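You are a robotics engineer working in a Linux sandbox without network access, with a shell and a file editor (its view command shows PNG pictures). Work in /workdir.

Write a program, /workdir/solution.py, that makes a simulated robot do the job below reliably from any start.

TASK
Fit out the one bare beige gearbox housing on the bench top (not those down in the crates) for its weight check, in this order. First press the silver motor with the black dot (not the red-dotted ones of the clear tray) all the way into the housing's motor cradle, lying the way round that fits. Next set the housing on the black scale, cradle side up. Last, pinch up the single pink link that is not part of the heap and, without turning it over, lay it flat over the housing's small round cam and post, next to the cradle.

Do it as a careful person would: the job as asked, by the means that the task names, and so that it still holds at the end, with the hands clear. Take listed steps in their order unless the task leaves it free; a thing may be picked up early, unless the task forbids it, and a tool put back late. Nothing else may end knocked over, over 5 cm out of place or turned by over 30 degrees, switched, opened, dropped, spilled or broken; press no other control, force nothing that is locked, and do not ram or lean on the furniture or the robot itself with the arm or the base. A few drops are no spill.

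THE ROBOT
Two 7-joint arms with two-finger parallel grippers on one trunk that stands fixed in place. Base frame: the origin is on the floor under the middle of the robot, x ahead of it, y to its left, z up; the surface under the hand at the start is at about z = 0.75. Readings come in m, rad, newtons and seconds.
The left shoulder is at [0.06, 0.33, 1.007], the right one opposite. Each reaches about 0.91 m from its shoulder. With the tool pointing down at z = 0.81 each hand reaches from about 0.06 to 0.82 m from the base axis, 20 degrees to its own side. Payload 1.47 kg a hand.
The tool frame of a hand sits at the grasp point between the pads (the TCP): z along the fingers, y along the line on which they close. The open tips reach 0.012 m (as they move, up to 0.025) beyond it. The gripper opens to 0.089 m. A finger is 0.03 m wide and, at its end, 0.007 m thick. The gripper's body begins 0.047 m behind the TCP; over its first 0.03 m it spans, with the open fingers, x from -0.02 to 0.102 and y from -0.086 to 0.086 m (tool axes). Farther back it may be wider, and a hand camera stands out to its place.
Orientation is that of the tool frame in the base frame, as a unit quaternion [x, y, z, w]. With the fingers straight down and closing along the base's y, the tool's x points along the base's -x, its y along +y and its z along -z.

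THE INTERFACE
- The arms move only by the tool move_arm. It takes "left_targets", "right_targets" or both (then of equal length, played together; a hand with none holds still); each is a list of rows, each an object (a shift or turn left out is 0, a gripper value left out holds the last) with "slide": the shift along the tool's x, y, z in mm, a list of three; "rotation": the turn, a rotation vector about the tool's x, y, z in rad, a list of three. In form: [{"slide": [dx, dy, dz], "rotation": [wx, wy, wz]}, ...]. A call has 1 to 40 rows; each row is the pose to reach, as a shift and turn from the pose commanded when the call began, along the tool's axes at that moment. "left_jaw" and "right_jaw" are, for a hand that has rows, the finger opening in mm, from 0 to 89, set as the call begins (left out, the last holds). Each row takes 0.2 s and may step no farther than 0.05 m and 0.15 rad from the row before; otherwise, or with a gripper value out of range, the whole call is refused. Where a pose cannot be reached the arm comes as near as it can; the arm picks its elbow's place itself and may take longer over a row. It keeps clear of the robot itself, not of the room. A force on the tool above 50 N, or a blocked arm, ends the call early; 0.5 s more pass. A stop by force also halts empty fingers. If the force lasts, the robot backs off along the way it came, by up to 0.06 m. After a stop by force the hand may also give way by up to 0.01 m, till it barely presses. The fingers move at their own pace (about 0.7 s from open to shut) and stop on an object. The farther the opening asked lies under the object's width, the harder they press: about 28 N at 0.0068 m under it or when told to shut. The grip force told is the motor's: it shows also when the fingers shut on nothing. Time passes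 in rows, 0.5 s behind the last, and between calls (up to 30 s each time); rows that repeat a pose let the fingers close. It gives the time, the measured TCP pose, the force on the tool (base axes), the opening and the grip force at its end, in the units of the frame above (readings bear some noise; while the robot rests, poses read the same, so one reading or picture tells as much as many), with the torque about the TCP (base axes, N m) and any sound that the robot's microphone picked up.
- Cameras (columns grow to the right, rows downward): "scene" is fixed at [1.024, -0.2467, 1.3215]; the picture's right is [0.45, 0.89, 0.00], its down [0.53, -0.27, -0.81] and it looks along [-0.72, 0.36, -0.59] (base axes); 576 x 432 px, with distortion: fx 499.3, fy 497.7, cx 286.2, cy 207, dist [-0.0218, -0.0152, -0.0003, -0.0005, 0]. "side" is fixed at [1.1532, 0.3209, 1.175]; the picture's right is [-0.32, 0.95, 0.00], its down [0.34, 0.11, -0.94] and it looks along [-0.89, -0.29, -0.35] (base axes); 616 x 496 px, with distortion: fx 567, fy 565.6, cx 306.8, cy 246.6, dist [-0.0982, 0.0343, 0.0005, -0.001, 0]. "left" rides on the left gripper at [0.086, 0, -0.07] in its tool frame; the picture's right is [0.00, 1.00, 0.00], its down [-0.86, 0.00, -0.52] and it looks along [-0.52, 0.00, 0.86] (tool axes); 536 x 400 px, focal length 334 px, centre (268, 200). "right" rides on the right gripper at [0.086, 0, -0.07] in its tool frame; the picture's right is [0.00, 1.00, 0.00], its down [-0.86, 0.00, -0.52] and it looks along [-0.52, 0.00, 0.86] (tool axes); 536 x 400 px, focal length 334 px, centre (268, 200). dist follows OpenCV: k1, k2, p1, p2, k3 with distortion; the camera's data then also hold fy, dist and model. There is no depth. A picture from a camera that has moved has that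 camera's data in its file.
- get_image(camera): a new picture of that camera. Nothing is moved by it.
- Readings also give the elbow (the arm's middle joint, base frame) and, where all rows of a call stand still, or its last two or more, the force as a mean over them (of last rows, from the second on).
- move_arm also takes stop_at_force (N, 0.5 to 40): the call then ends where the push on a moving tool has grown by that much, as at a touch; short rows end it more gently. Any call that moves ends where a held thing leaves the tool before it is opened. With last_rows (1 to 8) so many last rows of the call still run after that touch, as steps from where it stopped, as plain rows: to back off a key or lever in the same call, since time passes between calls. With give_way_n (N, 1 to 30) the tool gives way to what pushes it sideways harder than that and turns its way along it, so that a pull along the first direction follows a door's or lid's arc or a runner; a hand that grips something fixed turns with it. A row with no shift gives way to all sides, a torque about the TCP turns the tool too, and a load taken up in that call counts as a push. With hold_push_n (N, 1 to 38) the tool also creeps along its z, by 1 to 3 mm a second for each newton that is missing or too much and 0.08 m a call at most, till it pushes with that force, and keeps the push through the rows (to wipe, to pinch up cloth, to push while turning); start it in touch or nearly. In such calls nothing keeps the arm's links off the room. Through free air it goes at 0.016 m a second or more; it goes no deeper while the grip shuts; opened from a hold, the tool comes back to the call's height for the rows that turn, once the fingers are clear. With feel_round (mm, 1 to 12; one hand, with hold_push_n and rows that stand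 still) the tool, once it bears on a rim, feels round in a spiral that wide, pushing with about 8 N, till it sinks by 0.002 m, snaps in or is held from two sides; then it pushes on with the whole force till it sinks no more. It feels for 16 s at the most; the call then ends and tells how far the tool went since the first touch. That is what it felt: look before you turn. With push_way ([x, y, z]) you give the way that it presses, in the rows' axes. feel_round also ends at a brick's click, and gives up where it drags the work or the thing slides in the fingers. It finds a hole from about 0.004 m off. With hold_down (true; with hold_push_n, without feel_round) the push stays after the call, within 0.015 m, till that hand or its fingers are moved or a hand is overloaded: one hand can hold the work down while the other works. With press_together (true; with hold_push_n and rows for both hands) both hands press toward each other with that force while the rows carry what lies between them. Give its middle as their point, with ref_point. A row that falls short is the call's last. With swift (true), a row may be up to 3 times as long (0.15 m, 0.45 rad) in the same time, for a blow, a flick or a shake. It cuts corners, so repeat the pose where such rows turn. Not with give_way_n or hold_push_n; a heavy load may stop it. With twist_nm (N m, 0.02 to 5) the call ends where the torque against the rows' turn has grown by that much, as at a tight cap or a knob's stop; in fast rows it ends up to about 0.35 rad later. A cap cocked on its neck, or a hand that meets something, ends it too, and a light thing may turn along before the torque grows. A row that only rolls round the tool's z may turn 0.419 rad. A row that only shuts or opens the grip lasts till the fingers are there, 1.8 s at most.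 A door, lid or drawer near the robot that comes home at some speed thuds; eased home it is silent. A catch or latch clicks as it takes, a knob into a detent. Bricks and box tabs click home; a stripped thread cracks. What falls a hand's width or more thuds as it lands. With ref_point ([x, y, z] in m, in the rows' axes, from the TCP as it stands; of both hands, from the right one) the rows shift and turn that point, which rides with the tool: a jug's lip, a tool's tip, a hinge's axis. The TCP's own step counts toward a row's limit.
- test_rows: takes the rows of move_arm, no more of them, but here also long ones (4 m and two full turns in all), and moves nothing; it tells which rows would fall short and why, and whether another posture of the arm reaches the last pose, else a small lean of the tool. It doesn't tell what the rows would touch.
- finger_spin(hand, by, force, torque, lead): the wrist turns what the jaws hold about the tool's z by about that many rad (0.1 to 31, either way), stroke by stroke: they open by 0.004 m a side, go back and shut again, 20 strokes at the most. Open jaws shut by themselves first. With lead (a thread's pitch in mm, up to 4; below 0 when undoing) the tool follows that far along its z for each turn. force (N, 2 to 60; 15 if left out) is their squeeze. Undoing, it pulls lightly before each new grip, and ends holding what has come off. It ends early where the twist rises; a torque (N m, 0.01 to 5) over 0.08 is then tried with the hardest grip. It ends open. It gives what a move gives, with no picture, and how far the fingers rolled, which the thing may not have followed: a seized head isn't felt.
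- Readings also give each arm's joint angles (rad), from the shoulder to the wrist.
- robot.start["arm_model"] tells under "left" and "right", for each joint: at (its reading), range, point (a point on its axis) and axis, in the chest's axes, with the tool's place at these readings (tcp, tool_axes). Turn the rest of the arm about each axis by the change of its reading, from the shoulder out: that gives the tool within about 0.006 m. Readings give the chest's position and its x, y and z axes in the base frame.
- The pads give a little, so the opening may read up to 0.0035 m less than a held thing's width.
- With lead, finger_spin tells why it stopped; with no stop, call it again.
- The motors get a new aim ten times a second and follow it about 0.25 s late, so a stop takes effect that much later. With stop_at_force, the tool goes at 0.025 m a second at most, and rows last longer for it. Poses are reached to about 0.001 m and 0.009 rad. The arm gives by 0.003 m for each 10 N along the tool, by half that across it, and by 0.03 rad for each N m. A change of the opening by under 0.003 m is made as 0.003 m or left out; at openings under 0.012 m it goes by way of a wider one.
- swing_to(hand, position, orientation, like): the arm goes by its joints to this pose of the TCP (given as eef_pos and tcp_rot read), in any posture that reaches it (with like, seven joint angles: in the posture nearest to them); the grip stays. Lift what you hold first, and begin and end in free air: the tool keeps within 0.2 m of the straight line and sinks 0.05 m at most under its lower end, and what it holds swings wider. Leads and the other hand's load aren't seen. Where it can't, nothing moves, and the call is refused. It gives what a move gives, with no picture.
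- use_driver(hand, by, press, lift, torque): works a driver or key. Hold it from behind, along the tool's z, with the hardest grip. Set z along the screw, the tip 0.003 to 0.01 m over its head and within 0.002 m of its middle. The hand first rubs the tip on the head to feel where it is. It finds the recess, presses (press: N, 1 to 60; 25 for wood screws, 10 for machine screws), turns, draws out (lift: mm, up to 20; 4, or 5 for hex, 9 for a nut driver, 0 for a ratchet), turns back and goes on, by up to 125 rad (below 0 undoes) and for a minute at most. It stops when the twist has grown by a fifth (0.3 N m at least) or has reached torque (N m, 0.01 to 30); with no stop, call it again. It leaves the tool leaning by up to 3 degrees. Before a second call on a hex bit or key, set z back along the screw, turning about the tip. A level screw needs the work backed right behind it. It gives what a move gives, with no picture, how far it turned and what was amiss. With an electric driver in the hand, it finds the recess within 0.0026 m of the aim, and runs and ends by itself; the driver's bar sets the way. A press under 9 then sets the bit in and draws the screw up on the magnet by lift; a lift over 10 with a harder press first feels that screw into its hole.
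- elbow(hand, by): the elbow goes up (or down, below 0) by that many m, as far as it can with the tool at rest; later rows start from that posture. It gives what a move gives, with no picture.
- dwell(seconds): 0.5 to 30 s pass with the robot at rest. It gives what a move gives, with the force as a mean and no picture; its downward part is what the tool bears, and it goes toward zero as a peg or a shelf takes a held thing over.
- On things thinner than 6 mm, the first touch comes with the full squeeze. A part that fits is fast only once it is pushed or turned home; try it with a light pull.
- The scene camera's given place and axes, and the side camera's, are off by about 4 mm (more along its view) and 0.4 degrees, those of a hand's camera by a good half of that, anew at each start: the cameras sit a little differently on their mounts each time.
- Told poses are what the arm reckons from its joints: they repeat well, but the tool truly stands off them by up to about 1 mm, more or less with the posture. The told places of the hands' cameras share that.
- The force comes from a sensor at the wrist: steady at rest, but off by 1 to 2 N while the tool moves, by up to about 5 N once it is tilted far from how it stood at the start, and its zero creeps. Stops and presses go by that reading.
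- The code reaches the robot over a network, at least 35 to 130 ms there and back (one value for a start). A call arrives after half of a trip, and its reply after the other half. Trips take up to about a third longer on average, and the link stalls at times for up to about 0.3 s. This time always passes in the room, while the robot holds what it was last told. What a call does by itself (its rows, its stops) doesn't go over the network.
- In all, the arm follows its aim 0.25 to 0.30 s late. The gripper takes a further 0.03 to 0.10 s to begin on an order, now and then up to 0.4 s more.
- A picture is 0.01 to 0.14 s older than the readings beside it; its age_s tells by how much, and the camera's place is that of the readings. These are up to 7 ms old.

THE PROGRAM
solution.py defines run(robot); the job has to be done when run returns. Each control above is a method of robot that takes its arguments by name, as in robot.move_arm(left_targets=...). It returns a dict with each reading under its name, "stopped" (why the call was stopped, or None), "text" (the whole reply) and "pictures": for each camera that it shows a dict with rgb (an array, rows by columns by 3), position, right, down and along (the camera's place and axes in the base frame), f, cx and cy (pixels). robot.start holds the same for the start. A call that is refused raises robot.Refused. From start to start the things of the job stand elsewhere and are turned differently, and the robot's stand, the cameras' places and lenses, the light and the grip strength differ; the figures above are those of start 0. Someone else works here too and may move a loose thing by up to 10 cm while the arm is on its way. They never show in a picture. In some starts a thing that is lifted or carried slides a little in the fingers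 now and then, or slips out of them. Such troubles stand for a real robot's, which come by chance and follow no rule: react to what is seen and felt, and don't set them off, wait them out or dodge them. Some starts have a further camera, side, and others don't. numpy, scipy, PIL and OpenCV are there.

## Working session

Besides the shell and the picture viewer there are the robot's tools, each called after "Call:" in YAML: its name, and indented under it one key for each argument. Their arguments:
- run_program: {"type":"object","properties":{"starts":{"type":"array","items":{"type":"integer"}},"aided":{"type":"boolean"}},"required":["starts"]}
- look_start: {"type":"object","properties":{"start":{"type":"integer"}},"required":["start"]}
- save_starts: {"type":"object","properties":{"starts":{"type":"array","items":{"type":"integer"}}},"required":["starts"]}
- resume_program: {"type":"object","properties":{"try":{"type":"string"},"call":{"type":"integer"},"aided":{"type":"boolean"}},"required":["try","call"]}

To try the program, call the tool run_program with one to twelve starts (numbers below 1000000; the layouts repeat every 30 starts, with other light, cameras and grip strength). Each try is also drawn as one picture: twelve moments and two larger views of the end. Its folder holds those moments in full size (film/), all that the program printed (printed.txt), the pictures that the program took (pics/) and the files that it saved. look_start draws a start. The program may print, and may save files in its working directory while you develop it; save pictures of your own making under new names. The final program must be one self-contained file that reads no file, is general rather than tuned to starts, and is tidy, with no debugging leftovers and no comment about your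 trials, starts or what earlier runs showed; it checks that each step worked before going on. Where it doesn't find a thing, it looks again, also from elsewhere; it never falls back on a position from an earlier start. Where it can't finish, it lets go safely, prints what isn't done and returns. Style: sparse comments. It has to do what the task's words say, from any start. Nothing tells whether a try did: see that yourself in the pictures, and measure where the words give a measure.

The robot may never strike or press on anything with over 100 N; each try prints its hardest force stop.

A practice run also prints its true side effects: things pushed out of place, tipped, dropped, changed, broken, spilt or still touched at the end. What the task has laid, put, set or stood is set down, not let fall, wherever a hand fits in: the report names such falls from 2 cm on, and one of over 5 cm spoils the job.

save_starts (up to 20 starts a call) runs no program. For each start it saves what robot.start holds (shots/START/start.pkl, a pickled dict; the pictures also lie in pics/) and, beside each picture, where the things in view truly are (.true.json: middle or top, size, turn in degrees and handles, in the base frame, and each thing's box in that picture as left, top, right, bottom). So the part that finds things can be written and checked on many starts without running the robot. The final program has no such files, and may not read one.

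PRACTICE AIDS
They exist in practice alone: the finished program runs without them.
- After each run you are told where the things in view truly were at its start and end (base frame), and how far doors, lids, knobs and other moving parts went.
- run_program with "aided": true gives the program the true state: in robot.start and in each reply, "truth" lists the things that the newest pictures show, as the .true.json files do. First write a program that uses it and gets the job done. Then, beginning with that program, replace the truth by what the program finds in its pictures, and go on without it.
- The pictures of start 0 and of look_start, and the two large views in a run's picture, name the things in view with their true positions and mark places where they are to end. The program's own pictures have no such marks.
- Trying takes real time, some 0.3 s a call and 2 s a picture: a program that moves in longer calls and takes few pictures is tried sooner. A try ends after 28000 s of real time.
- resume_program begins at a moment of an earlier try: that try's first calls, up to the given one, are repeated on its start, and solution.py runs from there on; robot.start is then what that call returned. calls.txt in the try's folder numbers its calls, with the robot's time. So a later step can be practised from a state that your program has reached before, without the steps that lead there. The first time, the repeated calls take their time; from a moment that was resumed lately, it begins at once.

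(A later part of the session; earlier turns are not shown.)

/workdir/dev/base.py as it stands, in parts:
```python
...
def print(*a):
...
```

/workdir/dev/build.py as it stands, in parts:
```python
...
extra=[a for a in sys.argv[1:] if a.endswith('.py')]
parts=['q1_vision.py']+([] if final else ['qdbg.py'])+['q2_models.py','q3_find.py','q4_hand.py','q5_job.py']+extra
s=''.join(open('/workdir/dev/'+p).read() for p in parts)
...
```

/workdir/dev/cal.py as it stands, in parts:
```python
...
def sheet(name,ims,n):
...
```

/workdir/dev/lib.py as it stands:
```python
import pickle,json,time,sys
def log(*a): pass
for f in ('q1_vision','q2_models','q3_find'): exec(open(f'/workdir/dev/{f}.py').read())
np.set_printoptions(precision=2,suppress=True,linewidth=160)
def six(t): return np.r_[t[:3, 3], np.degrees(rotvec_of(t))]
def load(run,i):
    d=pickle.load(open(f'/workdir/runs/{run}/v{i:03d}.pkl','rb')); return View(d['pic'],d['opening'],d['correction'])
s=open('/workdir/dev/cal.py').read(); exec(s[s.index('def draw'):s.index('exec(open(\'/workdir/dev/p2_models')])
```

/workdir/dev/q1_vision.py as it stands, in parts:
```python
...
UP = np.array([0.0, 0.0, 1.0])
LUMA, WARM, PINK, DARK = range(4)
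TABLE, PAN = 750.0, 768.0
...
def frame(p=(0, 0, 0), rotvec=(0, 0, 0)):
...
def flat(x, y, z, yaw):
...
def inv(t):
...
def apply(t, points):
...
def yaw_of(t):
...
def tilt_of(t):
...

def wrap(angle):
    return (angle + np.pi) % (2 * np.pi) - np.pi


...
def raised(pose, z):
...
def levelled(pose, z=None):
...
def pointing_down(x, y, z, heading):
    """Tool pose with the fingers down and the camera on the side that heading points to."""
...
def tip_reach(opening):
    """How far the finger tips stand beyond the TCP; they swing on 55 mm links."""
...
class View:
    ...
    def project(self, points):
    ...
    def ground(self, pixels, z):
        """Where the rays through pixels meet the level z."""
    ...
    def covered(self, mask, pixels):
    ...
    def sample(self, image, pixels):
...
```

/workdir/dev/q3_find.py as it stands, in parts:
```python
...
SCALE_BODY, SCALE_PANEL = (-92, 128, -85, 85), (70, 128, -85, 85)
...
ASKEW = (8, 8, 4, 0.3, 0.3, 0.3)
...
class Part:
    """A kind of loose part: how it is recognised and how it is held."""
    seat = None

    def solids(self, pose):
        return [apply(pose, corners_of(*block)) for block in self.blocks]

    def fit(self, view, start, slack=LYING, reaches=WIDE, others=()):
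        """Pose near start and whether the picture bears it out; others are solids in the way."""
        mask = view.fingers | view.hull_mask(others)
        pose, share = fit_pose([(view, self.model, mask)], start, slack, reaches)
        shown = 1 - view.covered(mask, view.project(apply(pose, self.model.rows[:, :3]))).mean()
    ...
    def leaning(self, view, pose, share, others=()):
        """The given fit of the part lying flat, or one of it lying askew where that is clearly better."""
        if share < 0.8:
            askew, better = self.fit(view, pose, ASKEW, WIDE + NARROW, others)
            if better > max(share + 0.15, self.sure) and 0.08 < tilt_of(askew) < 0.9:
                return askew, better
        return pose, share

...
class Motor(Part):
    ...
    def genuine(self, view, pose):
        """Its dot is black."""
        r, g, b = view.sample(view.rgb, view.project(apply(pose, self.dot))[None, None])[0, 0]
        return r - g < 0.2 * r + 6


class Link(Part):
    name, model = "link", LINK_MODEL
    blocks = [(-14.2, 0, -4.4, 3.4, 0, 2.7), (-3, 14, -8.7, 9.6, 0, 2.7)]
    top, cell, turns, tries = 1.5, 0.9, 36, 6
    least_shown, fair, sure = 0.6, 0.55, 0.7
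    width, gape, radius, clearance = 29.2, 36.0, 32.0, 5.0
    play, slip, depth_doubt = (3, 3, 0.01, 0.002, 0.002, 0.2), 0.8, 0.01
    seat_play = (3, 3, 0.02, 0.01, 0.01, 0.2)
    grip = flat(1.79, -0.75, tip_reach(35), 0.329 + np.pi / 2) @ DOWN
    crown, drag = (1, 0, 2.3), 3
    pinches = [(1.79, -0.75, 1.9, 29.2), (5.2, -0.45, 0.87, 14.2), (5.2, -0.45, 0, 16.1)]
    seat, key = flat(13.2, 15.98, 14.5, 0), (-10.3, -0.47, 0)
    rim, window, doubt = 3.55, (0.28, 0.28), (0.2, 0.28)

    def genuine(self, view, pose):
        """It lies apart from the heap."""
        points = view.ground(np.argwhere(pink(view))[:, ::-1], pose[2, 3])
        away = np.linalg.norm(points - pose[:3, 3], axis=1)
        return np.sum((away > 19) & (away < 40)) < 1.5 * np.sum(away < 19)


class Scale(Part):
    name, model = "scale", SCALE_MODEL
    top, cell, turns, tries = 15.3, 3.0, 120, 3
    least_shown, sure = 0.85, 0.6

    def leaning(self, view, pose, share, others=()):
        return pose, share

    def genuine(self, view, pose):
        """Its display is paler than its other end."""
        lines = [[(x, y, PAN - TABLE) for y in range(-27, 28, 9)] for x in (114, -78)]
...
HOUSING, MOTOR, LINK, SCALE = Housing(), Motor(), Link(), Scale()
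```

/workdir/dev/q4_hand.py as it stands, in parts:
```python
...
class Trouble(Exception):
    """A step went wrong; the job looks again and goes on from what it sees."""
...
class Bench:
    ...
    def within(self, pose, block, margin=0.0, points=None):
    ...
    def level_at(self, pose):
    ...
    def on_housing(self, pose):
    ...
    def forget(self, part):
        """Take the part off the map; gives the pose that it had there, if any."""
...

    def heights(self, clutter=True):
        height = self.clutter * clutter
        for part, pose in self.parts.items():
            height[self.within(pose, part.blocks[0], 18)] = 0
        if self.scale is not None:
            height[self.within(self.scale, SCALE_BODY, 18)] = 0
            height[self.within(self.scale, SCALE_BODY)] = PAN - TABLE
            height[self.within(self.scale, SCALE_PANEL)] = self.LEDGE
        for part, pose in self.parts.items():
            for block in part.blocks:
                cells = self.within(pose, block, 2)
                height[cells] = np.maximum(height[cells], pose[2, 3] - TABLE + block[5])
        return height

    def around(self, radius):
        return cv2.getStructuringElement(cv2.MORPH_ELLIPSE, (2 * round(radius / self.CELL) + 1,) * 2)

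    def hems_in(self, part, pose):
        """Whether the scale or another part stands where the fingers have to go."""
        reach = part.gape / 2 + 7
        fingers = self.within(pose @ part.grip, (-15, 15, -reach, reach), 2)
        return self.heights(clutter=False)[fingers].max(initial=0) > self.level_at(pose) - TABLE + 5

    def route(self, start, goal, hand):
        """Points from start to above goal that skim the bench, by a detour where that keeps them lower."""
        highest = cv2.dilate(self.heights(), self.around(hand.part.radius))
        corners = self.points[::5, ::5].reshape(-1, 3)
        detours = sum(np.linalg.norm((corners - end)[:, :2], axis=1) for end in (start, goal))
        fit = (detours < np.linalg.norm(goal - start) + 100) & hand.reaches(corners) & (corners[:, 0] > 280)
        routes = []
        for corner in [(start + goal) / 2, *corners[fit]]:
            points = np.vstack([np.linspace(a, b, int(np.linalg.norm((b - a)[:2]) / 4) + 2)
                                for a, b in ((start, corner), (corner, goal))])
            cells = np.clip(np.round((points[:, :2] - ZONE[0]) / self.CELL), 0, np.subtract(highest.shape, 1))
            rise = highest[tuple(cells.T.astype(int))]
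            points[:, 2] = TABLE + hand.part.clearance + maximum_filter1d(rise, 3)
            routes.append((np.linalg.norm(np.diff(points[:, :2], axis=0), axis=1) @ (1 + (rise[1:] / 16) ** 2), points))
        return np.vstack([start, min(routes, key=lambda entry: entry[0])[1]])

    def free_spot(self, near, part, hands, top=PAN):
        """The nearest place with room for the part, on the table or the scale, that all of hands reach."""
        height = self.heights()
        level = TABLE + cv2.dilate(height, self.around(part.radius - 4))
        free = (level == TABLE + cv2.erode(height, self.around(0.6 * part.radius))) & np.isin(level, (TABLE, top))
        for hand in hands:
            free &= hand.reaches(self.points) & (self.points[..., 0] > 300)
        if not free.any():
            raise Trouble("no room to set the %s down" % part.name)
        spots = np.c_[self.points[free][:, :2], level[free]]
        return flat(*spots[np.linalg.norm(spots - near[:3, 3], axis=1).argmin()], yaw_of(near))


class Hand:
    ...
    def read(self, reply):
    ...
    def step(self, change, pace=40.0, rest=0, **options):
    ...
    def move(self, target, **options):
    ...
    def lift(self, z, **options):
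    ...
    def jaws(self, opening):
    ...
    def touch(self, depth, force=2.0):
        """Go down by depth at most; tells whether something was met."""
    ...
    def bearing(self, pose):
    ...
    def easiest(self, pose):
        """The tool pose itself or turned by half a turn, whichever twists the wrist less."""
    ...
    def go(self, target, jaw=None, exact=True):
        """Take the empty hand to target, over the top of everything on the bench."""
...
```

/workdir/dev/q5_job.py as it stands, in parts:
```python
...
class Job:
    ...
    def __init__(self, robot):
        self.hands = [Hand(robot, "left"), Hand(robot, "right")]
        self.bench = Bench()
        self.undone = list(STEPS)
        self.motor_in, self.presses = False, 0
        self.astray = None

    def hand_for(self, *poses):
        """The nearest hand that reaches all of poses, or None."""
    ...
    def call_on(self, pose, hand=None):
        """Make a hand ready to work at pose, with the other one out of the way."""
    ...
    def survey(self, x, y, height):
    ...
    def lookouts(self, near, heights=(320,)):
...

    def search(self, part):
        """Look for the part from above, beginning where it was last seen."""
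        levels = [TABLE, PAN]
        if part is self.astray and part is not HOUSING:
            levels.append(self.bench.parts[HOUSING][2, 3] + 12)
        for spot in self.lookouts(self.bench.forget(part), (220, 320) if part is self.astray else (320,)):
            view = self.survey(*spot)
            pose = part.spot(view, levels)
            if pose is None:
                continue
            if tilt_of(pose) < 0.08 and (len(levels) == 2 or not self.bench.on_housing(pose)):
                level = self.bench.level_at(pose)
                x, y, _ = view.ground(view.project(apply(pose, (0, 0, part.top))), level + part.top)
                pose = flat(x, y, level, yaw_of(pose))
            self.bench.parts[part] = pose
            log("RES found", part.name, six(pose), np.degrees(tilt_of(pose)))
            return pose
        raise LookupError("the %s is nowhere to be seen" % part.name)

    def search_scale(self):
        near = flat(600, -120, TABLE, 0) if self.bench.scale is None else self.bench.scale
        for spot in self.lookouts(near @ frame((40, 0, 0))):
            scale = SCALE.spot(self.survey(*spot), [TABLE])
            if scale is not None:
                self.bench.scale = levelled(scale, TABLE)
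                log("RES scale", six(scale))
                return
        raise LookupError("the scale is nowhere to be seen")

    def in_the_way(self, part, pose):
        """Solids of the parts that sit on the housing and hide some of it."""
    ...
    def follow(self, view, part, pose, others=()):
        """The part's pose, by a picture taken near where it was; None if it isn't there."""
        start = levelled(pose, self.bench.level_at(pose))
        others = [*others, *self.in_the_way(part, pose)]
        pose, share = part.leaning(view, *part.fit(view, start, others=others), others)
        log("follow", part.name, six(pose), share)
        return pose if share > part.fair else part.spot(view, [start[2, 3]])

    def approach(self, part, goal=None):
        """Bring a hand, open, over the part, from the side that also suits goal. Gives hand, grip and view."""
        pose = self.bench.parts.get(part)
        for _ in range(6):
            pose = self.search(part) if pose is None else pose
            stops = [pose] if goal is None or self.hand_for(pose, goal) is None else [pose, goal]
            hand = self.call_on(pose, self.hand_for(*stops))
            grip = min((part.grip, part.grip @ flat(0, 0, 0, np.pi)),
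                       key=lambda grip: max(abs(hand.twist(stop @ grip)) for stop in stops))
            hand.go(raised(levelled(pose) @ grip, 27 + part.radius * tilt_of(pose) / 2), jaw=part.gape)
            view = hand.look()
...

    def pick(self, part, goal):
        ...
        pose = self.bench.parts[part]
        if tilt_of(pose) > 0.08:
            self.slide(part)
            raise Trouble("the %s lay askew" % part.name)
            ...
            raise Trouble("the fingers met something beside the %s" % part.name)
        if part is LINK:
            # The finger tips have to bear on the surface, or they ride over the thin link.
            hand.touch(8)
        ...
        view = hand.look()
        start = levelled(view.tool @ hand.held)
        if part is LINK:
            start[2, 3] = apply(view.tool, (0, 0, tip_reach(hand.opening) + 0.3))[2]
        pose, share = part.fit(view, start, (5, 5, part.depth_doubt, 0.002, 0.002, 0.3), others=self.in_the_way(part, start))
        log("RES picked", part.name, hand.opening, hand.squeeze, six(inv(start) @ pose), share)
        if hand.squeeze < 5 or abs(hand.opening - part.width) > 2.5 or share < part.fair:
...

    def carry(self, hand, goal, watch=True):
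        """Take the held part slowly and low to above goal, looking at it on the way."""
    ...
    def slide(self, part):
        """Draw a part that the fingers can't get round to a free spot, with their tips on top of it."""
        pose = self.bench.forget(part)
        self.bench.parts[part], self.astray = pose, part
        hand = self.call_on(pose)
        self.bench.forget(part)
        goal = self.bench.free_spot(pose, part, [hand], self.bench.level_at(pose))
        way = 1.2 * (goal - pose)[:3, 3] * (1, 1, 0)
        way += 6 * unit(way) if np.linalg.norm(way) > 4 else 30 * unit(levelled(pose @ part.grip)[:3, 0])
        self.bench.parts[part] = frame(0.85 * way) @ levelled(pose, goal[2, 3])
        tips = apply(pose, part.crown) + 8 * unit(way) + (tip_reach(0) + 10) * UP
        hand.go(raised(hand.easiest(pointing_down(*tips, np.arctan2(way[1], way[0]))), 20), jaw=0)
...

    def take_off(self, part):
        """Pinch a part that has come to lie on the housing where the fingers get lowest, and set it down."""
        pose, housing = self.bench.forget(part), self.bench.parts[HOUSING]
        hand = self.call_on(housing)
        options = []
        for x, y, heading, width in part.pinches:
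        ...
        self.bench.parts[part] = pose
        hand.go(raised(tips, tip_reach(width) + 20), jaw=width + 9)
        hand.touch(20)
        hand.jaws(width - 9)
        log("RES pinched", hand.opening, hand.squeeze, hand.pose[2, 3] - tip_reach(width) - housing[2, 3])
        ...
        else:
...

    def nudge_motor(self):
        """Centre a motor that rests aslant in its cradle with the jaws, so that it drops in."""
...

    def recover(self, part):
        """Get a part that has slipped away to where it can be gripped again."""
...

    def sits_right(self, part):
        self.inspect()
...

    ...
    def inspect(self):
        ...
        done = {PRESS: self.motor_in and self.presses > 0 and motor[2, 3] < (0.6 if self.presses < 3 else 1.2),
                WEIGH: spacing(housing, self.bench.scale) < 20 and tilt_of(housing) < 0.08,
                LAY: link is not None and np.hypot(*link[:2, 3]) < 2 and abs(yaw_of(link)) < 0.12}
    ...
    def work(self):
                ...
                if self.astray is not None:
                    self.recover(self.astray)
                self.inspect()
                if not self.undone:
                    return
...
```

View /workdir/dev/a.png

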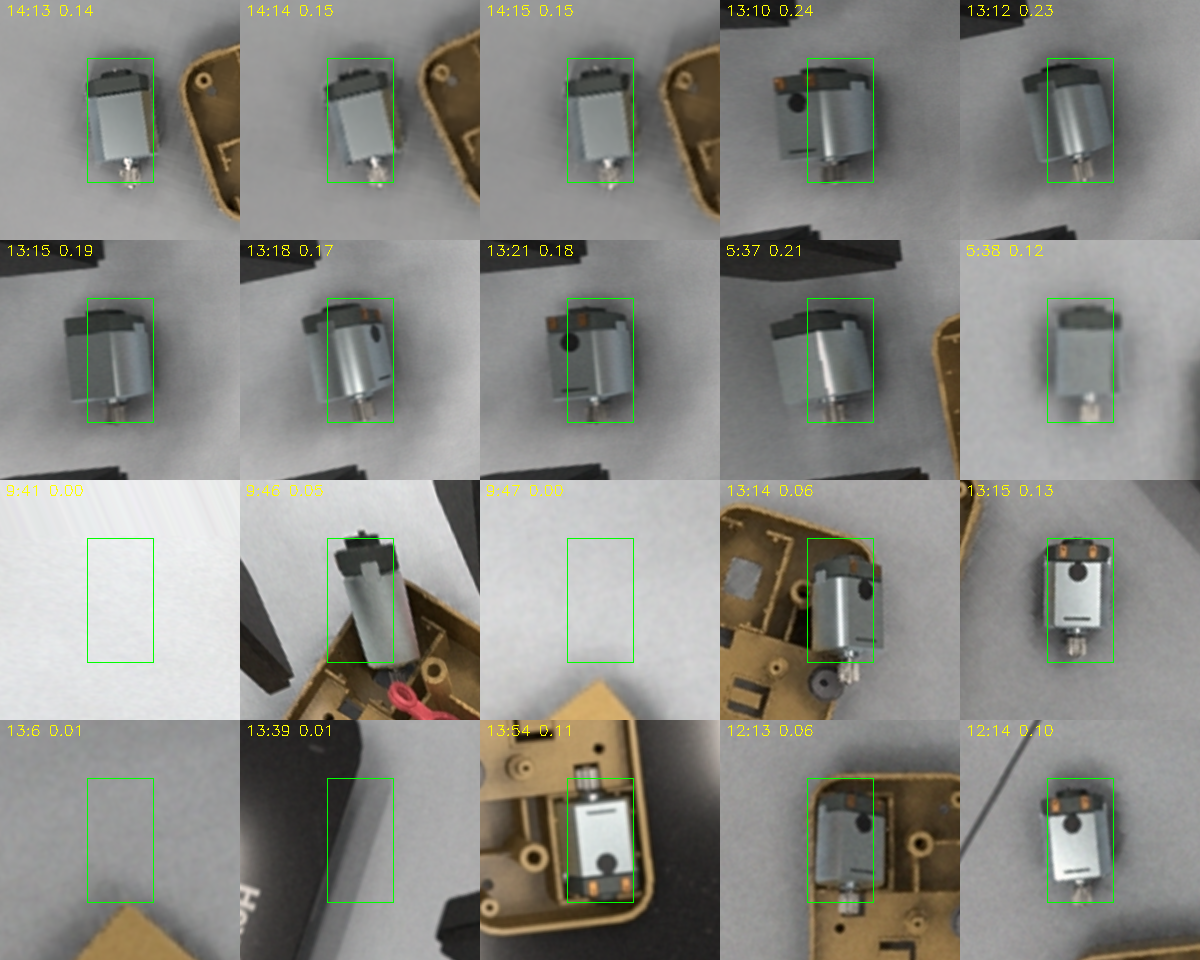

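```bash
cd /workdir/dev; cat > ed.py <<'EOF'
class Ed:
    def __init__(self, path): self.path, self.s = path, open(path).read()
    def sub(self, old, new):
        assert self.s.count(old) == 1, (self.path, self.s.count(old), old[:70])
        self.s = self.s.replace(old, new); return self
    def between(self, a, b, new):
        i = self.s.index(a); j = self.s.index(b, i)
        self.s = self.s[:i] + new + self.s[j:]; return self
    def save(self): open(self.path, 'w').write(self.s)
EOF
python - <<'EOF'
from ed import Ed
e = Ed('q3_find.py')
e.sub('''        return r - g < 0.2 * r + 6
''', '''        return r - g < 0.2 * r + 6

    @staticmethod
    def spot_tumbled(view, near):
        """Rough pose of a motor that lies on any side, by its dark cap, bluish can and toothed pinion."""
        luma = np.log(view.channels[LUMA].clip(5))
        images = (luma, -view.channels[WARM] / np.exp(luma), np.abs(luma - cv2.GaussianBlur(luma, (0, 0), 2)))
        grid = np.stack(np.meshgrid(*[np.arange(-100.0, 100)] * 2, 12), -1)[:, :, 0]

        def patch(image, x, y, width, length):
            return np.roll(cv2.blur(image, (width, length)), (-y, -x), (0, 1))

        found = []
        for yaw in np.radians(np.arange(0, 360, 5)):
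            points = apply(flat(*near[:2, 3], TABLE, yaw), grid)
            pixels = view.project(points)
            light, blue, rough = (view.sample(image, pixels) for image in images)
            cap = np.max([patch(light, x, 13, 5, 3) for x in (-5, 0, 5)], 0)
            signs = [(patch(light, 0, 6, 13, 5) - cap) / 0.8, (patch(light, 0, 20, 13, 3) - cap) / 0.5,
                     patch(blue, 0, 1, 13, 15) / 0.08, patch(rough, 0, -14, 3, 7) / 0.15,
                     np.abs(patch(blue, 0, 13, 13, 3)) < 0.27,
                     patch(view.covered(view.fingers, pixels).astype(np.float32), 0, 0, 15, 37) < 0.1]
            score = np.prod(np.clip(signs, 0, 1), 0)
            found.append((score.max(), *points.reshape(-1, 3)[score.argmax(), :2], yaw))
        found = np.array(found)
        best = found[found[:, 0].argmax()]
        log("RES tumbled", best)
        if best[0] < 0.07:
            return None
        offsets = np.c_[found[:, 1:3] - best[1:3], wrap(found[:, 3] - best[3])]
        weights = found[:, 0] ** 2 * np.all(np.abs(offsets) < (8, 8, 0.5), 1)
        x, y, yaw = best[1:] + np.average(offsets, 0, weights)
        return flat(x, y, TABLE, yaw)
''').sub("    seat = None\n", "    seat = None\n")
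e.save()

e = Ed('q5_job.py')
e.sub("self.astray = None\n\n    def hand_for", "self.astray, self.tumbled = None, False\n\n    def hand_for")
e.between('    def search(self, part):', '    def search_scale(', '''    def search(self, part):
        """Look for the part from above, beginning where it was last seen."""
        near, astray = self.bench.forget(part), part is self.astray
        loose = astray and part is not HOUSING
        levels = [TABLE, PAN] + ([self.bench.parts[HOUSING][2, 3] + 12] if loose else [])
        for spot in self.lookouts(near, (220, 320) if astray else (320,)):
            view = self.survey(*spot)
            pose = part.spot(view, levels)
            if pose is not None and not leans(pose) and not (loose and self.bench.on_housing(pose)):
                level = self.bench.level_at(pose)
                x, y, _ = view.ground(view.project(apply(pose, (0, 0, part.top))), level + part.top)
                pose = flat(x, y, level, yaw_of(pose))
            self.tumbled = pose is None and astray and part is MOTOR
            if self.tumbled:
                pose = MOTOR.spot_tumbled(view, near)
            if pose is not None:
                self.bench.parts[part] = pose
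                log("RES found", part.name, six(pose), np.degrees(tilt_of(pose)))
                return pose
        raise LookupError("the %s is nowhere to be seen" % part.name)

''')
e.sub("hand.go(raised(levelled(pose) @ grip, 27 + part.radius * tilt_of(pose) / 2), jaw=part.gape)",
      "hand.go((pose if leans(pose) else levelled(pose)) @ frame(27 * UP) @ grip, jaw=part.gape)")
e.sub('''        start = levelled(pose, self.bench.level_at(pose))
        others''', '''        level = self.bench.level_at(pose)
        start = pose if leans(pose) else levelled(pose, level)
        others''')
e.sub("part.spot(view, [start[2, 3]])", "part.spot(view, [level])")
e.between('        if tilt_of(pose) > 0.08:\n            self.slide', '        if part is LINK:\n            # The finger', '''        if leans(pose) and part is not HOUSING:
            self.astray = part
            raise Trouble("the %s lies askew" % part.name)
        target = pose @ frame((2.5 if part is LINK else 16 * tilt_of(pose)) * UP) @ grip
        hand.step(inv(view.tool) @ target, pace=10, stop_at_force=4)
        if hand.stopped and hand.pose[2, 3] > target[2, 3] + 1.5:
            hand.step(frame(-20 * UP), pace=10)
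            self.slide(part)
            raise Trouble("the fingers met something beside the %s" % part.name)
''')
e.sub("        start = levelled(view.tool @ hand.held)\n", "        start = pose if leans(pose) else levelled(view.tool @ hand.held)\n")
e.sub('''        pose, share = part.fit(view, start, (5, 5, part.depth_doubt, 0.002, 0.002, 0.3), others=self.in_the_way(part, start))
''', '''        slack = ASKEW if leans(pose) else (5, 5, part.depth_doubt, 0.002, 0.002, 0.3)
        pose, share = part.fit(view, start, slack, others=self.in_the_way(part, start))
''')
e.sub('''        self.bench.forget(part)
        return hand
''', '''        self.bench.forget(part)
        if leans(pose):
            hand.lift(PAN + 2 - pose[2, 3], pace=5)
            hand.move(levelled(pose, PAN + part.clearance) @ inv(hand.held), pace=5)
        return hand
''')
e.sub('''        pose = self.bench.forget(part)
        self.bench.parts[part], self.astray = pose, part
        hand = self.call_on(pose)
        self.bench.forget(part)
        goal = self.bench.free_spot(pose, part, [hand], self.bench.level_at(pose))
''', '''        pose, self.astray = self.bench.parts[part], part
        hand = self.call_on(pose)
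        goal = self.bench.free_spot(pose, part, [hand], top=self.bench.level_at(pose))
''')
e.sub("        self.bench.parts[part] = frame(0.85 * way) @ levelled(pose, goal[2, 3])\n", "        self.bench.forget(part)\n        self.bench.parts[part] = goal\n")
e.sub("pose, housing = self.bench.forget(part), self.bench.parts[HOUSING]\n        hand = self.call_on(housing)\n        options", "pose, housing = self.bench.parts[part], self.bench.parts[HOUSING]\n        hand = self.call_on(housing)\n        options")
e.sub("        self.bench.parts[part] = pose\n        hand.go(raised(tips, tip_reach(width) + 20)", "        hand.go(raised(tips, tip_reach(width) + 20)")
e.sub("        hand.touch(20)\n        hand.jaws(width - 9)", "        hand.touch(20)\n        hand.jaws(width - 9)")
e.between('    def recover(self, part):', '    def sits_right', '''    def roll_motor(self):
        """Roll a tumbled motor on towards its underside: pinch it by its ends, tilt the tool and let go."""
        pose = self.bench.parts[MOTOR]
        hand = self.call_on(pose)
        bite = frame((-6, 0, tip_reach(MOTOR.width) - 3))
        tool = hand.easiest(pointing_down(*pose[:2, 3], TABLE + 8.5, yaw_of(pose))) @ inv(bite)
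        hand.go(raised(tool, 22), jaw=MOTOR.gape + 4)
        if hand.touch(22, force=4):
            hand.lift(20, pace=10)
            return self.slide(MOTOR)
        hand.jaws(MOTOR.width - 9)
        log("RES roll", hand.opening, hand.squeeze)
        if hand.squeeze > 5:
            hand.part, hand.held = MOTOR, inv(hand.pose) @ self.bench.forget(MOTOR)
            spot = self.bench.free_spot(pose, MOTOR, [hand], top=TABLE, room=64)
            upright = pointing_down(*spot[:2, 3], TABLE + 17, hand.bearing(spot))
            self.carry(hand, levelled(upright @ inv(bite) @ hand.held, TABLE), watch=False)
            tilts = [upright @ frame(rotvec=(0, angle, 0)) @ inv(bite) for angle in np.linspace(0, 1.15, 15)]
            hand.run([inv(hand.pose) @ tool for tool in tilts])
            hand.touch(12)
            hand.jaws(MOTOR.gape)
            hand.part, self.bench.parts[MOTOR] = None, spot
            hand.lift(25, pace=10)
            hand.run([inv(hand.pose) @ raised(tool, 25) for tool in tilts[::-1]])
        else:
            hand.jaws(MOTOR.gape)
            hand.lift(25, pace=10)

    def recover(self, part):
        """Get a part that has slipped away to where it can be gripped again."""
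        for attempt in range(10):
            pose = self.search(part)
            if part is not HOUSING and self.bench.on_housing(pose):
                offset = inv(self.bench.parts[HOUSING] @ part.seat) @ pose
                aligned = np.hypot(*offset[:2, 3]) < 8 and abs(yaw_of(offset)) < 0.4 and not self.tumbled
                if aligned and self.sits_right(part):
                    self.bench.forget(part)
                    return
                if aligned and part is MOTOR and attempt % 2 == 0:
                    self.nudge_motor()
                else:
                    self.take_off(part)
            elif leans(pose) and part is HOUSING:
                return
            elif leans(pose) or self.bench.hems_in(part):
                self.slide(part)
            elif self.tumbled:
                self.roll_motor()
            else:
                return
        raise LookupError("the %s can't be got at" % part.name)

''')
e.sub("                    self.recover(self.astray)\n", "                    self.recover(self.astray)\n                    self.astray = None\n")
e.sub("tilt_of(housing) < 0.08", "not leans(housing)")
e.save()

e = Ed('q4_hand.py')
e.between('    def heights(', '    def around', '''    def heights(self, without, clutter=True):
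        """Height over the table of each cell, were the given part not there."""
        height = self.clutter * clutter
        for part, pose in self.parts.items():
            height[self.within(pose, part.blocks[0], 18)] = 0
        if self.scale is not None:
            height[self.within(self.scale, SCALE_BODY, 18)] = 0
            height[self.within(self.scale, SCALE_BODY)] = PAN - TABLE
            height[self.within(self.scale, SCALE_PANEL)] = self.LEDGE
        for part, pose in self.parts.items():
            for block in part.blocks if part is not without else ():
                cells = self.within(pose, block, 2)
                height[cells] = np.maximum(height[cells], pose[2, 3] - TABLE + block[5])
        return height

''')
e.between('    def hems_in(', '    def route', '''    def hems_in(self, part):
        """Whether the scale or another part stands where the fingers have to go."""
        pose, reach = self.parts[part], part.gape / 2 + 7
        fingers = self.within(pose @ part.grip, (-15, 15, -reach, reach), 2)
        return self.heights(part, clutter=False)[fingers].max(initial=0) > self.level_at(pose) - TABLE + 5

''')
e.sub("cv2.dilate(self.heights(), self.around(hand.part.radius))", "cv2.dilate(self.heights(hand.part), self.around(hand.part.radius))")
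e.sub("def free_spot(self, near, part, hands, top=PAN):", "def free_spot(self, near, part, hands, top=PAN, room=0):")
e.sub("height = self.heights()\n", "height = self.heights(part)\n").sub("self.around(part.radius - 4))", "self.around(max(room, part.radius - 4)))")
e.save()
e = Ed('q1_vision.py')
e.sub("def wrap(angle):", "def leans(pose):\n    return tilt_of(pose) > 0.08\n\n\ndef wrap(angle):").save()
e = Ed('q3_find.py')
e.sub("0.08 < tilt_of(askew) < 0.9", "leans(askew) and tilt_of(askew) < 0.9").save()
EOF
cat > r4.py <<'EOF'
from lib import *
S=[('026_start14',13,(416,160)),('026_start14',14,(416,160)),('026_start14',15,(416,160))]+[('025_start13',i,(420,-10)) for i in (10,12,15,18,21)]+[('024_start5',i,None) for i in (37,38)]+[('024_start9',i,None) for i in (41,46,47)]+[('026_start13',i,None) for i in (14,15,6,39,54)]+[('026_start12',i,None) for i in (13,14)]
import lib; lib.log=lambda *a: print(a[1][:1],end=' ')
for run,i,c in S:
    v=load(run,i)
    if c is None: c=v.ground(v.centre,750)[:2]
    p=MOTOR.spot_tumbled(v,flat(*c,750,0)); print(run,i,None if p is None else six(p))
EOF
python r4.py; cat > f.py <<'EOF'
FAULT_TABLE = {12: [("motor", 22), ("housing", 120), ("link", 2)], 14: [("link", 12)], 15: [("motor", 12), ("housing", 135), ("link", 20)]}
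EOF
python build.py f.py x4.py
cat > show.sh <<'EOF'
#!/bin/bash
for r in "$@"; do echo == $r; grep -E "RES|look" /workdir/runs/$r/log.txt | grep -v "RES ins \|calibr\|seated? \|RES scale" | awk '/^look/{l=$2; next} {print "v" l, $0}' | sed 's/RES //; s/dict_values//; s/np\.//g; s/float64//g; s/  */ /g' | cut -c1-150; done
EOF
chmod +x show.sh
```

```text
[0.37] 026_start14 13 [395.57 154.45 750.     0.     0.   114.39]
[0.38] 026_start14 14 [395.76 153.92 750.     0.     0.   116.32]
[0.37] 026_start14 15 [395.52 153.99 750.     0.     0.   117.06]
[0.54] 025_start13 10 [425.15  -3.63 750.     0.     0.    32.02]
[0.5] 025_start13 12 [422.4   -7.37 750.     0.     0.    35.14]
[0.41] 025_start13 15 [417.42  -9.68 750.     0.     0.    37.31]
[0.36] 025_start13 18 [418.71  -8.56 750.     0.     0.    34.69]
[0.38] 025_start13 21 [418.33 -10.99 750.     0.     0.    34.11]
[0.56] 024_start5 37 [415.26 207.66 750.     0.     0.   -16.17]
[0.27] 024_start5 38 [404.99 208.75 750.     0.     0.    -9.04]
[0.01] 024_start9 41 None
[0.15] 024_start9 46 [421.48 199.81 750.     0.     0.   -39.82]
[0.01] 024_start9 47 None
[0.12] 026_start13 14 [432.74 186.42 750.     0.     0.   -46.05]
[0.24] 026_start13 15 [448.89 144.25 750.     0.     0.   -43.45]
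[0.04] 026_start13 6 None
[0.09] 026_start13 39 [582.75  23.94 750.     0.     0.   -49.96]
[0.21] 026_start13 54 [ 602.2  -110.72  750.      0.      0.     14.57]
[0.14] 026_start12 13 [383.15  79.09 750.     0.     0.   128.46]
[0.27] 026_start12 14 [335.62  46.09 750.     0.     0.   119.96]
1364 lines
```

Call:
run_program:
  starts: [12,14,15]
  aided: true

```text
start 12: the program ran to its end; ended at 336 s after 236 calls; force stops 0; side effects: none; picture: runs/027_start12/film.png
truly, at the start (base frame, m): bare housing middle [0.404, 0.118, 0.761], turned 126.0 degrees; parts scale pan top [0.627, -0.12, 0.768], turned 90.0 degrees; crank link middle [0.429, -0.083, 0.752], turned 41.0 degrees; cam and post top [0.382, 0.121, 0.765], turned 126.0 degrees; black-dotted motor middle [0.493, 0.03, 0.757], turned 90.0 degrees; parts scale middle [0.645, -0.12, 0.759], turned 90.0 degrees; reject dish middle [0.59, 0.085, 0.762], turned 90.0 degrees; marker pen middle [0.66, 0.08, 0.759], turned 102.0 degrees; rubber stamp middle [0.7, -0.27, 0.789], turned -180.0 degrees; parts scale tare button middle [0.731, -0.065, 0.769], slid to -0.0 (shut 0.0, open 0.002); ink pad middle [0.625, -0.375, 0.758], turned 90.0 degrees; toy motor middle [0.775, 0.131, 0.772], turned 92.0 degrees; toy motor middle [0.775, 0.106, 0.772], turned 91.0 degrees; toy motor middle [0.776, 0.081, 0.772], turned 92.0 degrees; piece counter middle [0.8, -0.035, 0.759], turned 90.0 degrees; toy motor middle [0.777, 0.056, 0.772], turned 91.0 degrees
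truly, at the end (base frame, m): bare housing middle [0.629, -0.118, 0.779], turned -180.0 degrees; parts scale pan top [0.627, -0.12, 0.768], turned 90.0 degrees; crank link middle [0.615, -0.134, 0.785], turned 179.0 degrees; cam and post top [0.614, -0.133, 0.783], turned -180.0 degrees; black-dotted motor middle [0.644, -0.154, 0.777], turned -180.0 degrees; parts scale middle [0.645, -0.12, 0.759], turned 90.0 degrees; parts scale tare button middle [0.731, -0.065, 0.769], slid to -0.0 (shut 0.0, open 0.002); rubber stamp middle [0.7, -0.27, 0.789], turned -180.0 degrees; piece counter middle [0.8, -0.035, 0.759], turned 90.0 degrees; contact arm middle [0.856, -0.15, 0.826], turned to 100.0 degrees (shut -4.0, open 100.0); count key middle [0.818, -0.044, 0.768], slid to -0.0 (shut 0.0, open 0.002); marker pen middle [0.66, 0.08, 0.759], turned 102.0 degrees; zero key middle [0.818, -0.02, 0.768], slid to -0.0 (shut 0.0, open 0.002); reject dish middle [0.59, 0.085, 0.762], turned 90.0 degrees; toy motor middle [0.777, 0.056, 0.772], turned 91.0 degrees; toy motor middle [0.776, 0.081, 0.772], turned 92.0 degrees
truly, parts that move: parts scale tare button slides from 0 (shut) to 2 (open) mm: -0 at the start, -0 to -0 on the way, -0 at the end; contact arm turns from -4 (shut) to 100 (open) degrees: 100 at the start, 100 to 100 on the way, 100 at the end; count key slides from 0 (shut) to 2 (open) mm: -0 at the start, -0 to -0 on the way, -0 at the end; zero key slides from 0 (shut) to 2 (open) mm: -0 at the start, -0 to -0 on the way, -0 at the end
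Trying again: the motor left the fingers
Trying again: the housing left the fingers
Trying again: the link left the fingers

start 14: the program ran to its end; ended at 352 s after 227 calls; force stops 0; side effects: none; picture: runs/027_start14/film.png
truly, at the start (base frame, m): bare housing middle [0.358, 0.223, 0.761], turned -143.0 degrees; parts scale pan top [0.577, -0.07, 0.768], turned 90.0 degrees; crank link middle [0.341, -0.059, 0.752], turned 120.0 degrees; cam and post top [0.356, 0.202, 0.765], turned -143.0 degrees; reject dish middle [0.54, 0.135, 0.762], turned 90.0 degrees; parts scale middle [0.595, -0.07, 0.759], turned 90.0 degrees; black-dotted motor middle [0.443, 0.08, 0.757], turned 90.0 degrees; marker pen middle [0.61, 0.13, 0.759], turned 102.0 degrees; parts scale tare button middle [0.681, -0.015, 0.769], slid to -0.0 (shut 0.0, open 0.002); rubber stamp middle [0.65, -0.22, 0.789], turned -180.0 degrees; toy motor middle [0.725, 0.182, 0.772], turned 92.0 degrees; toy motor middle [0.725, 0.156, 0.772], turned 91.0 degrees; toy motor middle [0.726, 0.132, 0.772], turned 93.0 degrees; toy motor middle [0.727, 0.107, 0.772], turned 92.0 degrees; toy motor middle [0.767, 0.208, 0.772], turned 91.0 degrees; toy motor middle [0.768, 0.183, 0.772], turned 92.0 degrees
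truly, at the end (base frame, m): bare housing middle [0.579, -0.068, 0.779], turned -180.0 degrees; parts scale pan top [0.577, -0.07, 0.768], turned 90.0 degrees; crank link middle [0.565, -0.084, 0.785], turned -180.0 degrees; cam and post top [0.564, -0.083, 0.783], turned -180.0 degrees; black-dotted motor middle [0.594, -0.104, 0.777], turned -180.0 degrees; parts scale middle [0.595, -0.07, 0.759], turned 90.0 degrees; parts scale tare button middle [0.681, -0.015, 0.769], slid to -0.0 (shut 0.0, open 0.002); rubber stamp middle [0.65, -0.22, 0.789], turned -180.0 degrees; piece counter middle [0.75, 0.015, 0.759], turned 90.0 degrees; contact arm middle [0.806, -0.1, 0.826], turned to 100.0 degrees (shut -4.0, open 100.0); count key middle [0.768, 0.006, 0.768], slid to -0.0 (shut 0.0, open 0.002); marker pen middle [0.61, 0.13, 0.759], turned 102.0 degrees; zero key middle [0.768, 0.03, 0.768], slid to -0.0 (shut 0.0, open 0.002); reject dish middle [0.54, 0.135, 0.762], turned 90.0 degrees; toy motor middle [0.727, 0.107, 0.772], turned 92.0 degrees; toy motor middle [0.726, 0.132, 0.772], turned 93.0 degrees
truly, parts that move: parts scale tare button slides from 0 (shut) to 2 (open) mm: -0 at the start, -0 to -0 on the way, -0 at the end; contact arm turns from -4 (shut) to 100 (open) degrees: 100 at the start, 100 to 100 on the way, 100 at the end; count key slides from 0 (shut) to 2 (open) mm: -0 at the start, -0 to -0 on the way, -0 at the end; zero key slides from 0 (shut) to 2 (open) mm: -0 at the start, -0 to -0 on the way, -0 at the end
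Trying again: the motor left the fingers
Trying again: the link left the fingers

start 15: the program ran to its end; ended at 409 s after 197 calls; force stops 0; side effects: suspect motor tipped; picture: runs/027_start15/film.png
truly, at the start (base frame, m): bare housing middle [0.402, 0.115, 0.761], turned 63.0 degrees; parts scale pan top [0.627, -0.12, 0.768], turned 90.0 degrees; crank link middle [0.385, -0.104, 0.752], turned -23.0 degrees; cam and post top [0.395, 0.135, 0.765], turned 63.0 degrees; reject dish middle [0.59, 0.085, 0.762], turned 90.0 degrees; marker pen middle [0.66, 0.08, 0.759], turned 102.0 degrees; black-dotted motor middle [0.493, 0.03, 0.757], turned 90.0 degrees; toy motor middle [0.775, 0.131, 0.772], turned 92.0 degrees; motor cover middle [0.732, 0.5, 0.756], turned 165.0 degrees; parts scale middle [0.645, -0.12, 0.759], turned 90.0 degrees; toy motor middle [0.775, 0.106, 0.772], turned 91.0 degrees; toy motor middle [0.817, 0.157, 0.772], turned 90.0 degrees; toy motor middle [0.818, 0.132, 0.772], turned 92.0 degrees; toy motor middle [0.776, 0.081, 0.772], turned 92.0 degrees; toy motor middle [0.859, 0.183, 0.772], turned 90.0 degrees; toy motor middle [0.818, 0.107, 0.772], turned 91.0 degrees
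truly, at the end (base frame, m): bare housing middle [0.422, 0.115, 0.761], turned 49.0 degrees; parts scale pan top [0.627, -0.12, 0.768], turned 90.0 degrees; crank link middle [0.385, -0.104, 0.752], turned -23.0 degrees; cam and post top [0.419, 0.136, 0.765], turned 49.0 degrees; black-dotted motor middle [0.39, 0.127, 0.77], turned -62.0 degrees; reject dish middle [0.59, 0.085, 0.762], turned 90.0 degrees; marker pen middle [0.66, 0.08, 0.759], turned 102.0 degrees; ink pad middle [0.625, -0.375, 0.758], turned 90.0 degrees; parts scale middle [0.645, -0.12, 0.759], turned 90.0 degrees; toy motor middle [0.775, 0.131, 0.772], turned 92.0 degrees; toy motor middle [0.775, 0.106, 0.772], turned 91.0 degrees; toy motor middle [0.776, 0.081, 0.772], turned 92.0 degrees; toy motor middle [0.777, 0.056, 0.772], turned 91.0 degrees; parts scale tare button middle [0.731, -0.065, 0.769], slid to -0.0 (shut 0.0, open 0.002); rubber stamp middle [0.7, -0.27, 0.789], turned -180.0 degrees; toy motor middle [0.818, 0.132, 0.772], turned 92.0 degrees
truly, parts that move: parts scale tare button slides from 0 (shut) to 2 (open) mm: -0 at the start, -0 to -0 on the way, -0 at the end; contact arm turns from -4 (shut) to 100 (open) degrees: 100 at the start, 100 to 100 on the way, 100 at the end; count key slides from 0 (shut) to 2 (open) mm: -0 at the start, -0 to -0 on the way, -0 at the end; zero key slides from 0 (shut) to 2 (open) mm: -0 at the start, -0 to -0 on the way, -0 at the end
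Trying again: the motor left the fingers
Giving up: the motor can't be got at
Not done: press the motor into its cradle
Not done: set the housing on the scale
Not done: lay the link over the cam and post
```

```bash
cd /workdir/dev; ./show.sh 027_start12 027_start14 027_start15
```

```text
== 027_start12
v6 found housing [403.98 118.29 750. 0. 0. 125.98] 0.00
v8 inspect [458.88 192.22 748.78 -0.01 -0.06 126.09] ([False, False_, False])
v9 found motor [493.43 29.67 750. 0. 0. 90.39] 0.00
v11 picked motor 36.50 22.50 [-0.33 -0.2 -0.29 0. -0.01 0. ] 0.90
v12 FAULT ('motor', 22) [-21.92 2.84 22.94 -0.01 -0.14 -5.68]
v13 TROUBLE the motor left the fingers
v14 found motor [448.23 124.31 750. 0. 0. 139.11] 0.00
v14 slide motor [448.23 124.31 750. 0. 0. 139.11] [ 10.7 -22.6 0. ]
v15 found motor [457.48 104.61 750. 0. 0. 139.35] 0.00
v16 inspect [457.68 194.08 748.61 0.01 -0.04 123.81] ([False, False_, False])
v18 picked motor 36.50 24.40 [ 0.41 -0.29 -0.41 -0. 0. -0.57] 0.97
v28 inspect [457.88 193.96 748.89 0.02 -0.04 123.56] ([False, False_, False])
v30 inspect [458.07 195.31 749. -0. -0.03 123.39] ([True_, False_, False])
v33 picked housing 52.10 23.60 [-0.22 0.44 -0.15 0.06 -0.04 -0.07] 0.78
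v35 FAULT ('housing', 120) [ 91.38 -77.47 10.06 0.4 0.38 -16.49]
v36 TROUBLE the housing left the fingers
v37 found housing [521.92 -38.2 758.13 -27.87 6.67 150.36] 20.98
v38 inspect [521.73 -38.3 758.62 -27.86 6.58 150.18] ([True_, False_, False])
v41 picked housing 52.10 23.50 [-0.55 0.41 -0.5 0.19 -0.3 -0.48] 0.73
v44 inspect [ 628.32 -118.44 768.44 -0.01 0.06 179.71] ([True_, True, False])
v45 found link [429.61 -83.87 750. 0. 0. 41.19] 0.00
v47 picked link 29.30 22.70 [ 0.57 0.15 -0. -0.01 -0.01 0.42] 0.90
v49 FAULT ('link', 2) [ 2.35 -0.35 10.02 0.04 0.21 -0. ]
v50 TROUBLE the link left the fingers
v51 found link [ 615.6 -131.8 787.17 1.7 44.85 -171.26] 29.36
v52 inspect [ 628.17 -118.58 768.34 -0.02 -0.02 179.72] ([True_, True, False])
v52 take off link [ 12.51 13.27 18.84 -29.34 1.03 3.26] [(783.135691173415), (787.8376158800164), (784.8809367801526)] 29.20
v52 pinched 29.30 22.60 14.12
v53 found link [ 567.06 -130.52 768. 0. 0. 178.91] 0.00
v54 inspect [ 628.21 -118.51 768.34 -0.04 0.05 179.69] ([True_, True, False])
v56 picked link 29.30 25.80 [ 0.57 0.38 0. 0.01 -0. 0.1 ] 0.81
v68 inspect [ 627.99 -117.6 768.26 -0.02 0.04 179.48] ([True_, True, True_])
== 027_start14
v6 found housing [ 358.45 223.06 750. -0. -0. -143.3 ] 0.00
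v7 inspect [ 358.33 222.61 748.95 -0.06 0.14 -143.26] ([False, False_, False])
v8 found motor [442.96 81.4 750. 0. 0. 90.6 ] 0.00
v10 picked motor 36.50 23.00 [ 0.28 -0.22 -0.55 0. -0.01 -0.46] 0.93
v18 TROUBLE the motor left the fingers
v19 found motor [ 392.7 203.89 757.25 -0. 0. -145.61] 0.00
v20 inspect [ 359.63 223.74 749.02 -0.07 0.12 -145.62] ([False, False_, False])
v21 inspect [ 359.65 223.86 748.95 -0.04 0.14 -145.63] ([False, False_, False])
v23 inspect [ 359.41 224.67 748.98 -0.04 0.1 -145.96] ([True_, False_, False])
v26 picked housing 52.10 22.60 [-0.12 0.61 -0.35 -0.24 0. -0.23] 0.87
v31 inspect [ 577.31 -68.36 768.27 0.01 -0.07 -179.9 ] ([True_, True, False])
v32 found link [341.28 -57.83 750. 0. 0. 119.4 ] 0.00
v34 picked link 29.20 27.10 [ 0.35 0.35 -0. -0.02 0. 0.72] 0.83
v36 FAULT ('link', 12) [12.16 -1.55 9.77 -0.14 -0.01 -1.72]
v37 TROUBLE the link left the fingers
v47 found link [552.14 -86.11 771.86 6.58 43.49 144.33] 32.78
v47 take off link [ 25.21 17.71 3.58 32.74 -5. -29.64] [(788.3200740284548), (787.7700747913942), (788.7700747913942)] 14.20
v47 pinched 4.30 0.10 18.87
v48 found link [543.36 -64.58 777.94 -15.59 7.8 117.47] 14.51
v48 slide link [543.36 -64.58 777.94 -15.59 7.8 117.47] [-35.22 -2.05 -0. ]
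v49 found link [509.37 -65.72 768. 0. 0. 118.06] 0.00
v50 inspect [ 577.62 -68.09 768.39 0. -0.09 -179.99] ([True_, True, False])
v52 picked link 29.20 23.70 [0.16 1. 0. 0. 0. 0.17] 0.74
v74 inspect [ 578.09 -68.23 768.24 0. -0.06 -179.94] ([True_, True, True_])
== 027_start15
v6 found housing [402.58 114.06 750. 0. 0. 62.66] 0.00
v7 inspect [402.6 114.65 749.81 0.01 0.04 62.7 ] ([False, False_, False])
v8 found motor [493.12 28.92 750. 0. 0. 90.51] 0.00
v10 picked motor 36.50 25.10 [-0.15 -0.26 -0.52 0. -0.01 -0.71] 0.92
v12 FAULT ('motor', 12) [-9.8 -6.31 22.42 0.05 -0.3 0.76]
v13 TROUBLE the motor left the fingers
v14 tumbled [ 0.28 365.28 123.6 2.09]
v14 found motor [365.72 122.83 750. 0. 0. 117.19] 0.00
v14 take off motor [-9.64 36.53 0.16 -0.04 -0.01 54.49] [(768.3126570954338), (770.8626563324943)] 36.40
v14 pinched 27.60 0.40 18.91
v15 tumbled [ 0.21 373.39 125.31 2.01]
v15 found motor [373.06 125.62 750. 0. 0. 115.95] 0.00
v15 take off motor [-3.79 31.28 0.17 -0.04 -0.01 53.24] [(768.3126570954338), (770.8626563324943)] 36.40
v15 pinched 27.60 0.30 19.61
v16 tumbled [ 0.01 323.12 242.77 5.93]
v17 tumbled [ 0.01 368.86 246.63 5.59]
v18 tumbled [ 0.01 281.06 213.62 0. ]
v19 tumbled [ 0.14 373.48 124.72 2.01]
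v19 found motor [372.76 125.14 750. 0. 0. 112.88] 0.00
v19 take off motor [-4.36 31.33 0.17 -0.04 -0.01 50.18] [(768.3126570954338), (770.8626563324943)] 36.40
v19 pinched 27.10 0.00 18.71
v20 tumbled [ 0.02 374.98 125.39 4.36]
v21 tumbled [ 0.01 423.07 220. 5.24]
v22 tumbled [ 0.01 285.76 217.14 0. ]
v23 tumbled [ 0.15 375.66 125.91 1.83]
v23 found motor [376.9 125.11 750. 0. 0. 112.69] 0.00
v23 take off motor [-2.49 27.64 0.17 -0.04 -0.01 49.98] [(768.3126570954338), (770.8626563324943)] 36.40
v23 pinched 27.60 0.00 19.41
v24 tumbled [ 0. 367.09 241.85 5.67]
v25 tumbled [ 0. 421.34 228.13 5.24]
v26 tumbled [ 0.01 278.14 209.83 0.09]
v27 tumbled [ 0.1 377.93 122.29 1.92]
v27 found motor [377.49 122.84 750. 0. 0. 110. ] 0.00
v27 take off motor [-4.24 26.07 0.17 -0.04 -0.01 47.29] [(768.3126570954338), (770.8626563324943)] 36.40
v27 pinched 26.90 0.30 18.91
v28 tumbled [ 0. 424.53 227.36 5.24]
v29 tumbled [ 0. 364.73 244.09 5.67]
v30 tumbled [ 0.01 283.49 213.84 0. ]
v31 tumbled [ 0.16 380.99 121.99 1.92]
v31 found motor [380.63 122.87 750. 0. 0. 115.47] 0.00
v31 take off motor [-2.76 23.3 0.17 -0.04 -0.01 52.76] [(768.3126570954338), (770.8626563324943)] 36.40
v31 pinched 27.10 0.40 19.31
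v32 tumbled [ 0. 425.07 225.9 5.24]
v33 tumbled [ 0. 375.42 247.35 5.59]
v34 tumbled [ 0.01 288.29 203.13 0.09]
v35 tumbled [ 0.29 385.23 127.22 2.01]
v35 found motor [385.33 126.8 750. 0. 0. 114.66] 0.00
v35 take off motor [ 2.87 20.92 0.18 -0.04 -0.01 51.96] [(768.3126570954338), (770.8626563324943)] 36.40
v35 pinched 27.10 0.00 19.51
v36 tumbled [ 0.01 338.71 244.53 5.85]
v37 tumbled [ 0. 379.6 249.09 5.59]
v38 tumbled [ 0.01 288.31 199.05 0.17]
v39 tumbled [ 0.36 385.33 126.8 2.01]
v39 found motor [385.36 126.05 750. 0. 0. 114.53] 0.00
v39 take off motor [ 2.23 20.56 0.18 -0.04 -0.01 51.83] [(768.3126570954338), (770.8626563324943)] 36.40
v39 pinched 27.10 0.10 19.31
v40 tumbled [ 0.01 388.36 129.05 1.57]
v41 tumbled [ 0. 423.66 241.7 5.24]
v42 tumbled [ 0.01 288.34 198.3 0.17]
v43 tumbled [ 0.46 389.89 128.16 2.01]
v43 found motor [390.33 128.07 750. 0. 0. 117.09] 0.00
v43 take off motor [ 6.31 17.06 0.18 -0.04 -0.01 54.39] [(769.8626563324943), (770.8626563324943)] 36.40
v43 pinched 27.10 0.10 20.91
v44 tumbled [ 0. 367.9 251.21 5.67]
v45 tumbled [ 0. 365.45 252.93 5.67]
v46 tumbled [ 0.01 378.87 259.1 5.59]
v47 tumbled [ 0. 357.36 32.9 3.32]
v48 tumbled [ 0. 325.21 25.2 3.32]
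v49 tumbled [ 0.46 388.71 129.61 1.92]
v49 found motor [389.62 128.99 750. 0. 0. 115.17] 0.00
v49 take off motor [ 6.8 18.11 0.18 -0.04 -0.01 52.47] [(769.8626563324943), (770.8626563324943)] 36.40
v49 pinched 27.60 0.10 20.41
```

```bash
cd /workdir/dev; cat > r2.py <<'EOF'
from lib import *
# r2.py x y z half run:i,i ...
ims=[]; x,y,z,h=map(float,sys.argv[1:5])
for a in sys.argv[5:]:
    run,idx=a.split(':')
    for i in map(int,idx.split(',')):
        v=load(run,i)
        g=np.stack(np.meshgrid(x+np.linspace(-h,h,300),y-np.linspace(-h,h,300),z),-1)[:,:,0]
        im=(255*(v.sample(v.rgb,v.project(g)).clip(0,255)/255)**.8).astype(np.uint8); cv2.putText(im,run[9:]+':'+str(i),(5,15),0,.5,(255,255,0),1); ims.append(im)
sheet('a',ims,4)
EOF
python r2.py 378 124 765 45 027_start15:14,15,16,19,23,35,39,49; cp a.png b.png;  python r2.py 555 -80 780 40 027_start14:38,39,47,48; python -c "
import cv2,numpy as np
a,b=cv2.imread('a.png'),cv2.imread('b.png'); cv2.imwrite('a.png',np.vstack([b,a]))"; grep -A2 "look 3[89]" ../runs/027_start14/log.txt | cut -c1-150
```

```text
look 38 right
spot link [0.25 0.24 0.23 0.23 0.23 0.22 0.21 0.2  0.2  0.2  0.19 0.19 0.19 0.18 0.18 0.17 0.17 0.15]
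step right [500.4 -82.6 965.3] 0 jaw 89 88.30 0.10 0.40 
look 39 right
spot link [0.31 0.29 0.28 0.27 0.26 0.26 0.25 0.24 0.24 0.23 0.23 0.22 0.2  0.2  0.2  0.19 0.18]
step right [ 503.4 -199.8  985. ] 0 jaw 89 88.30 0.20 0.70 
```

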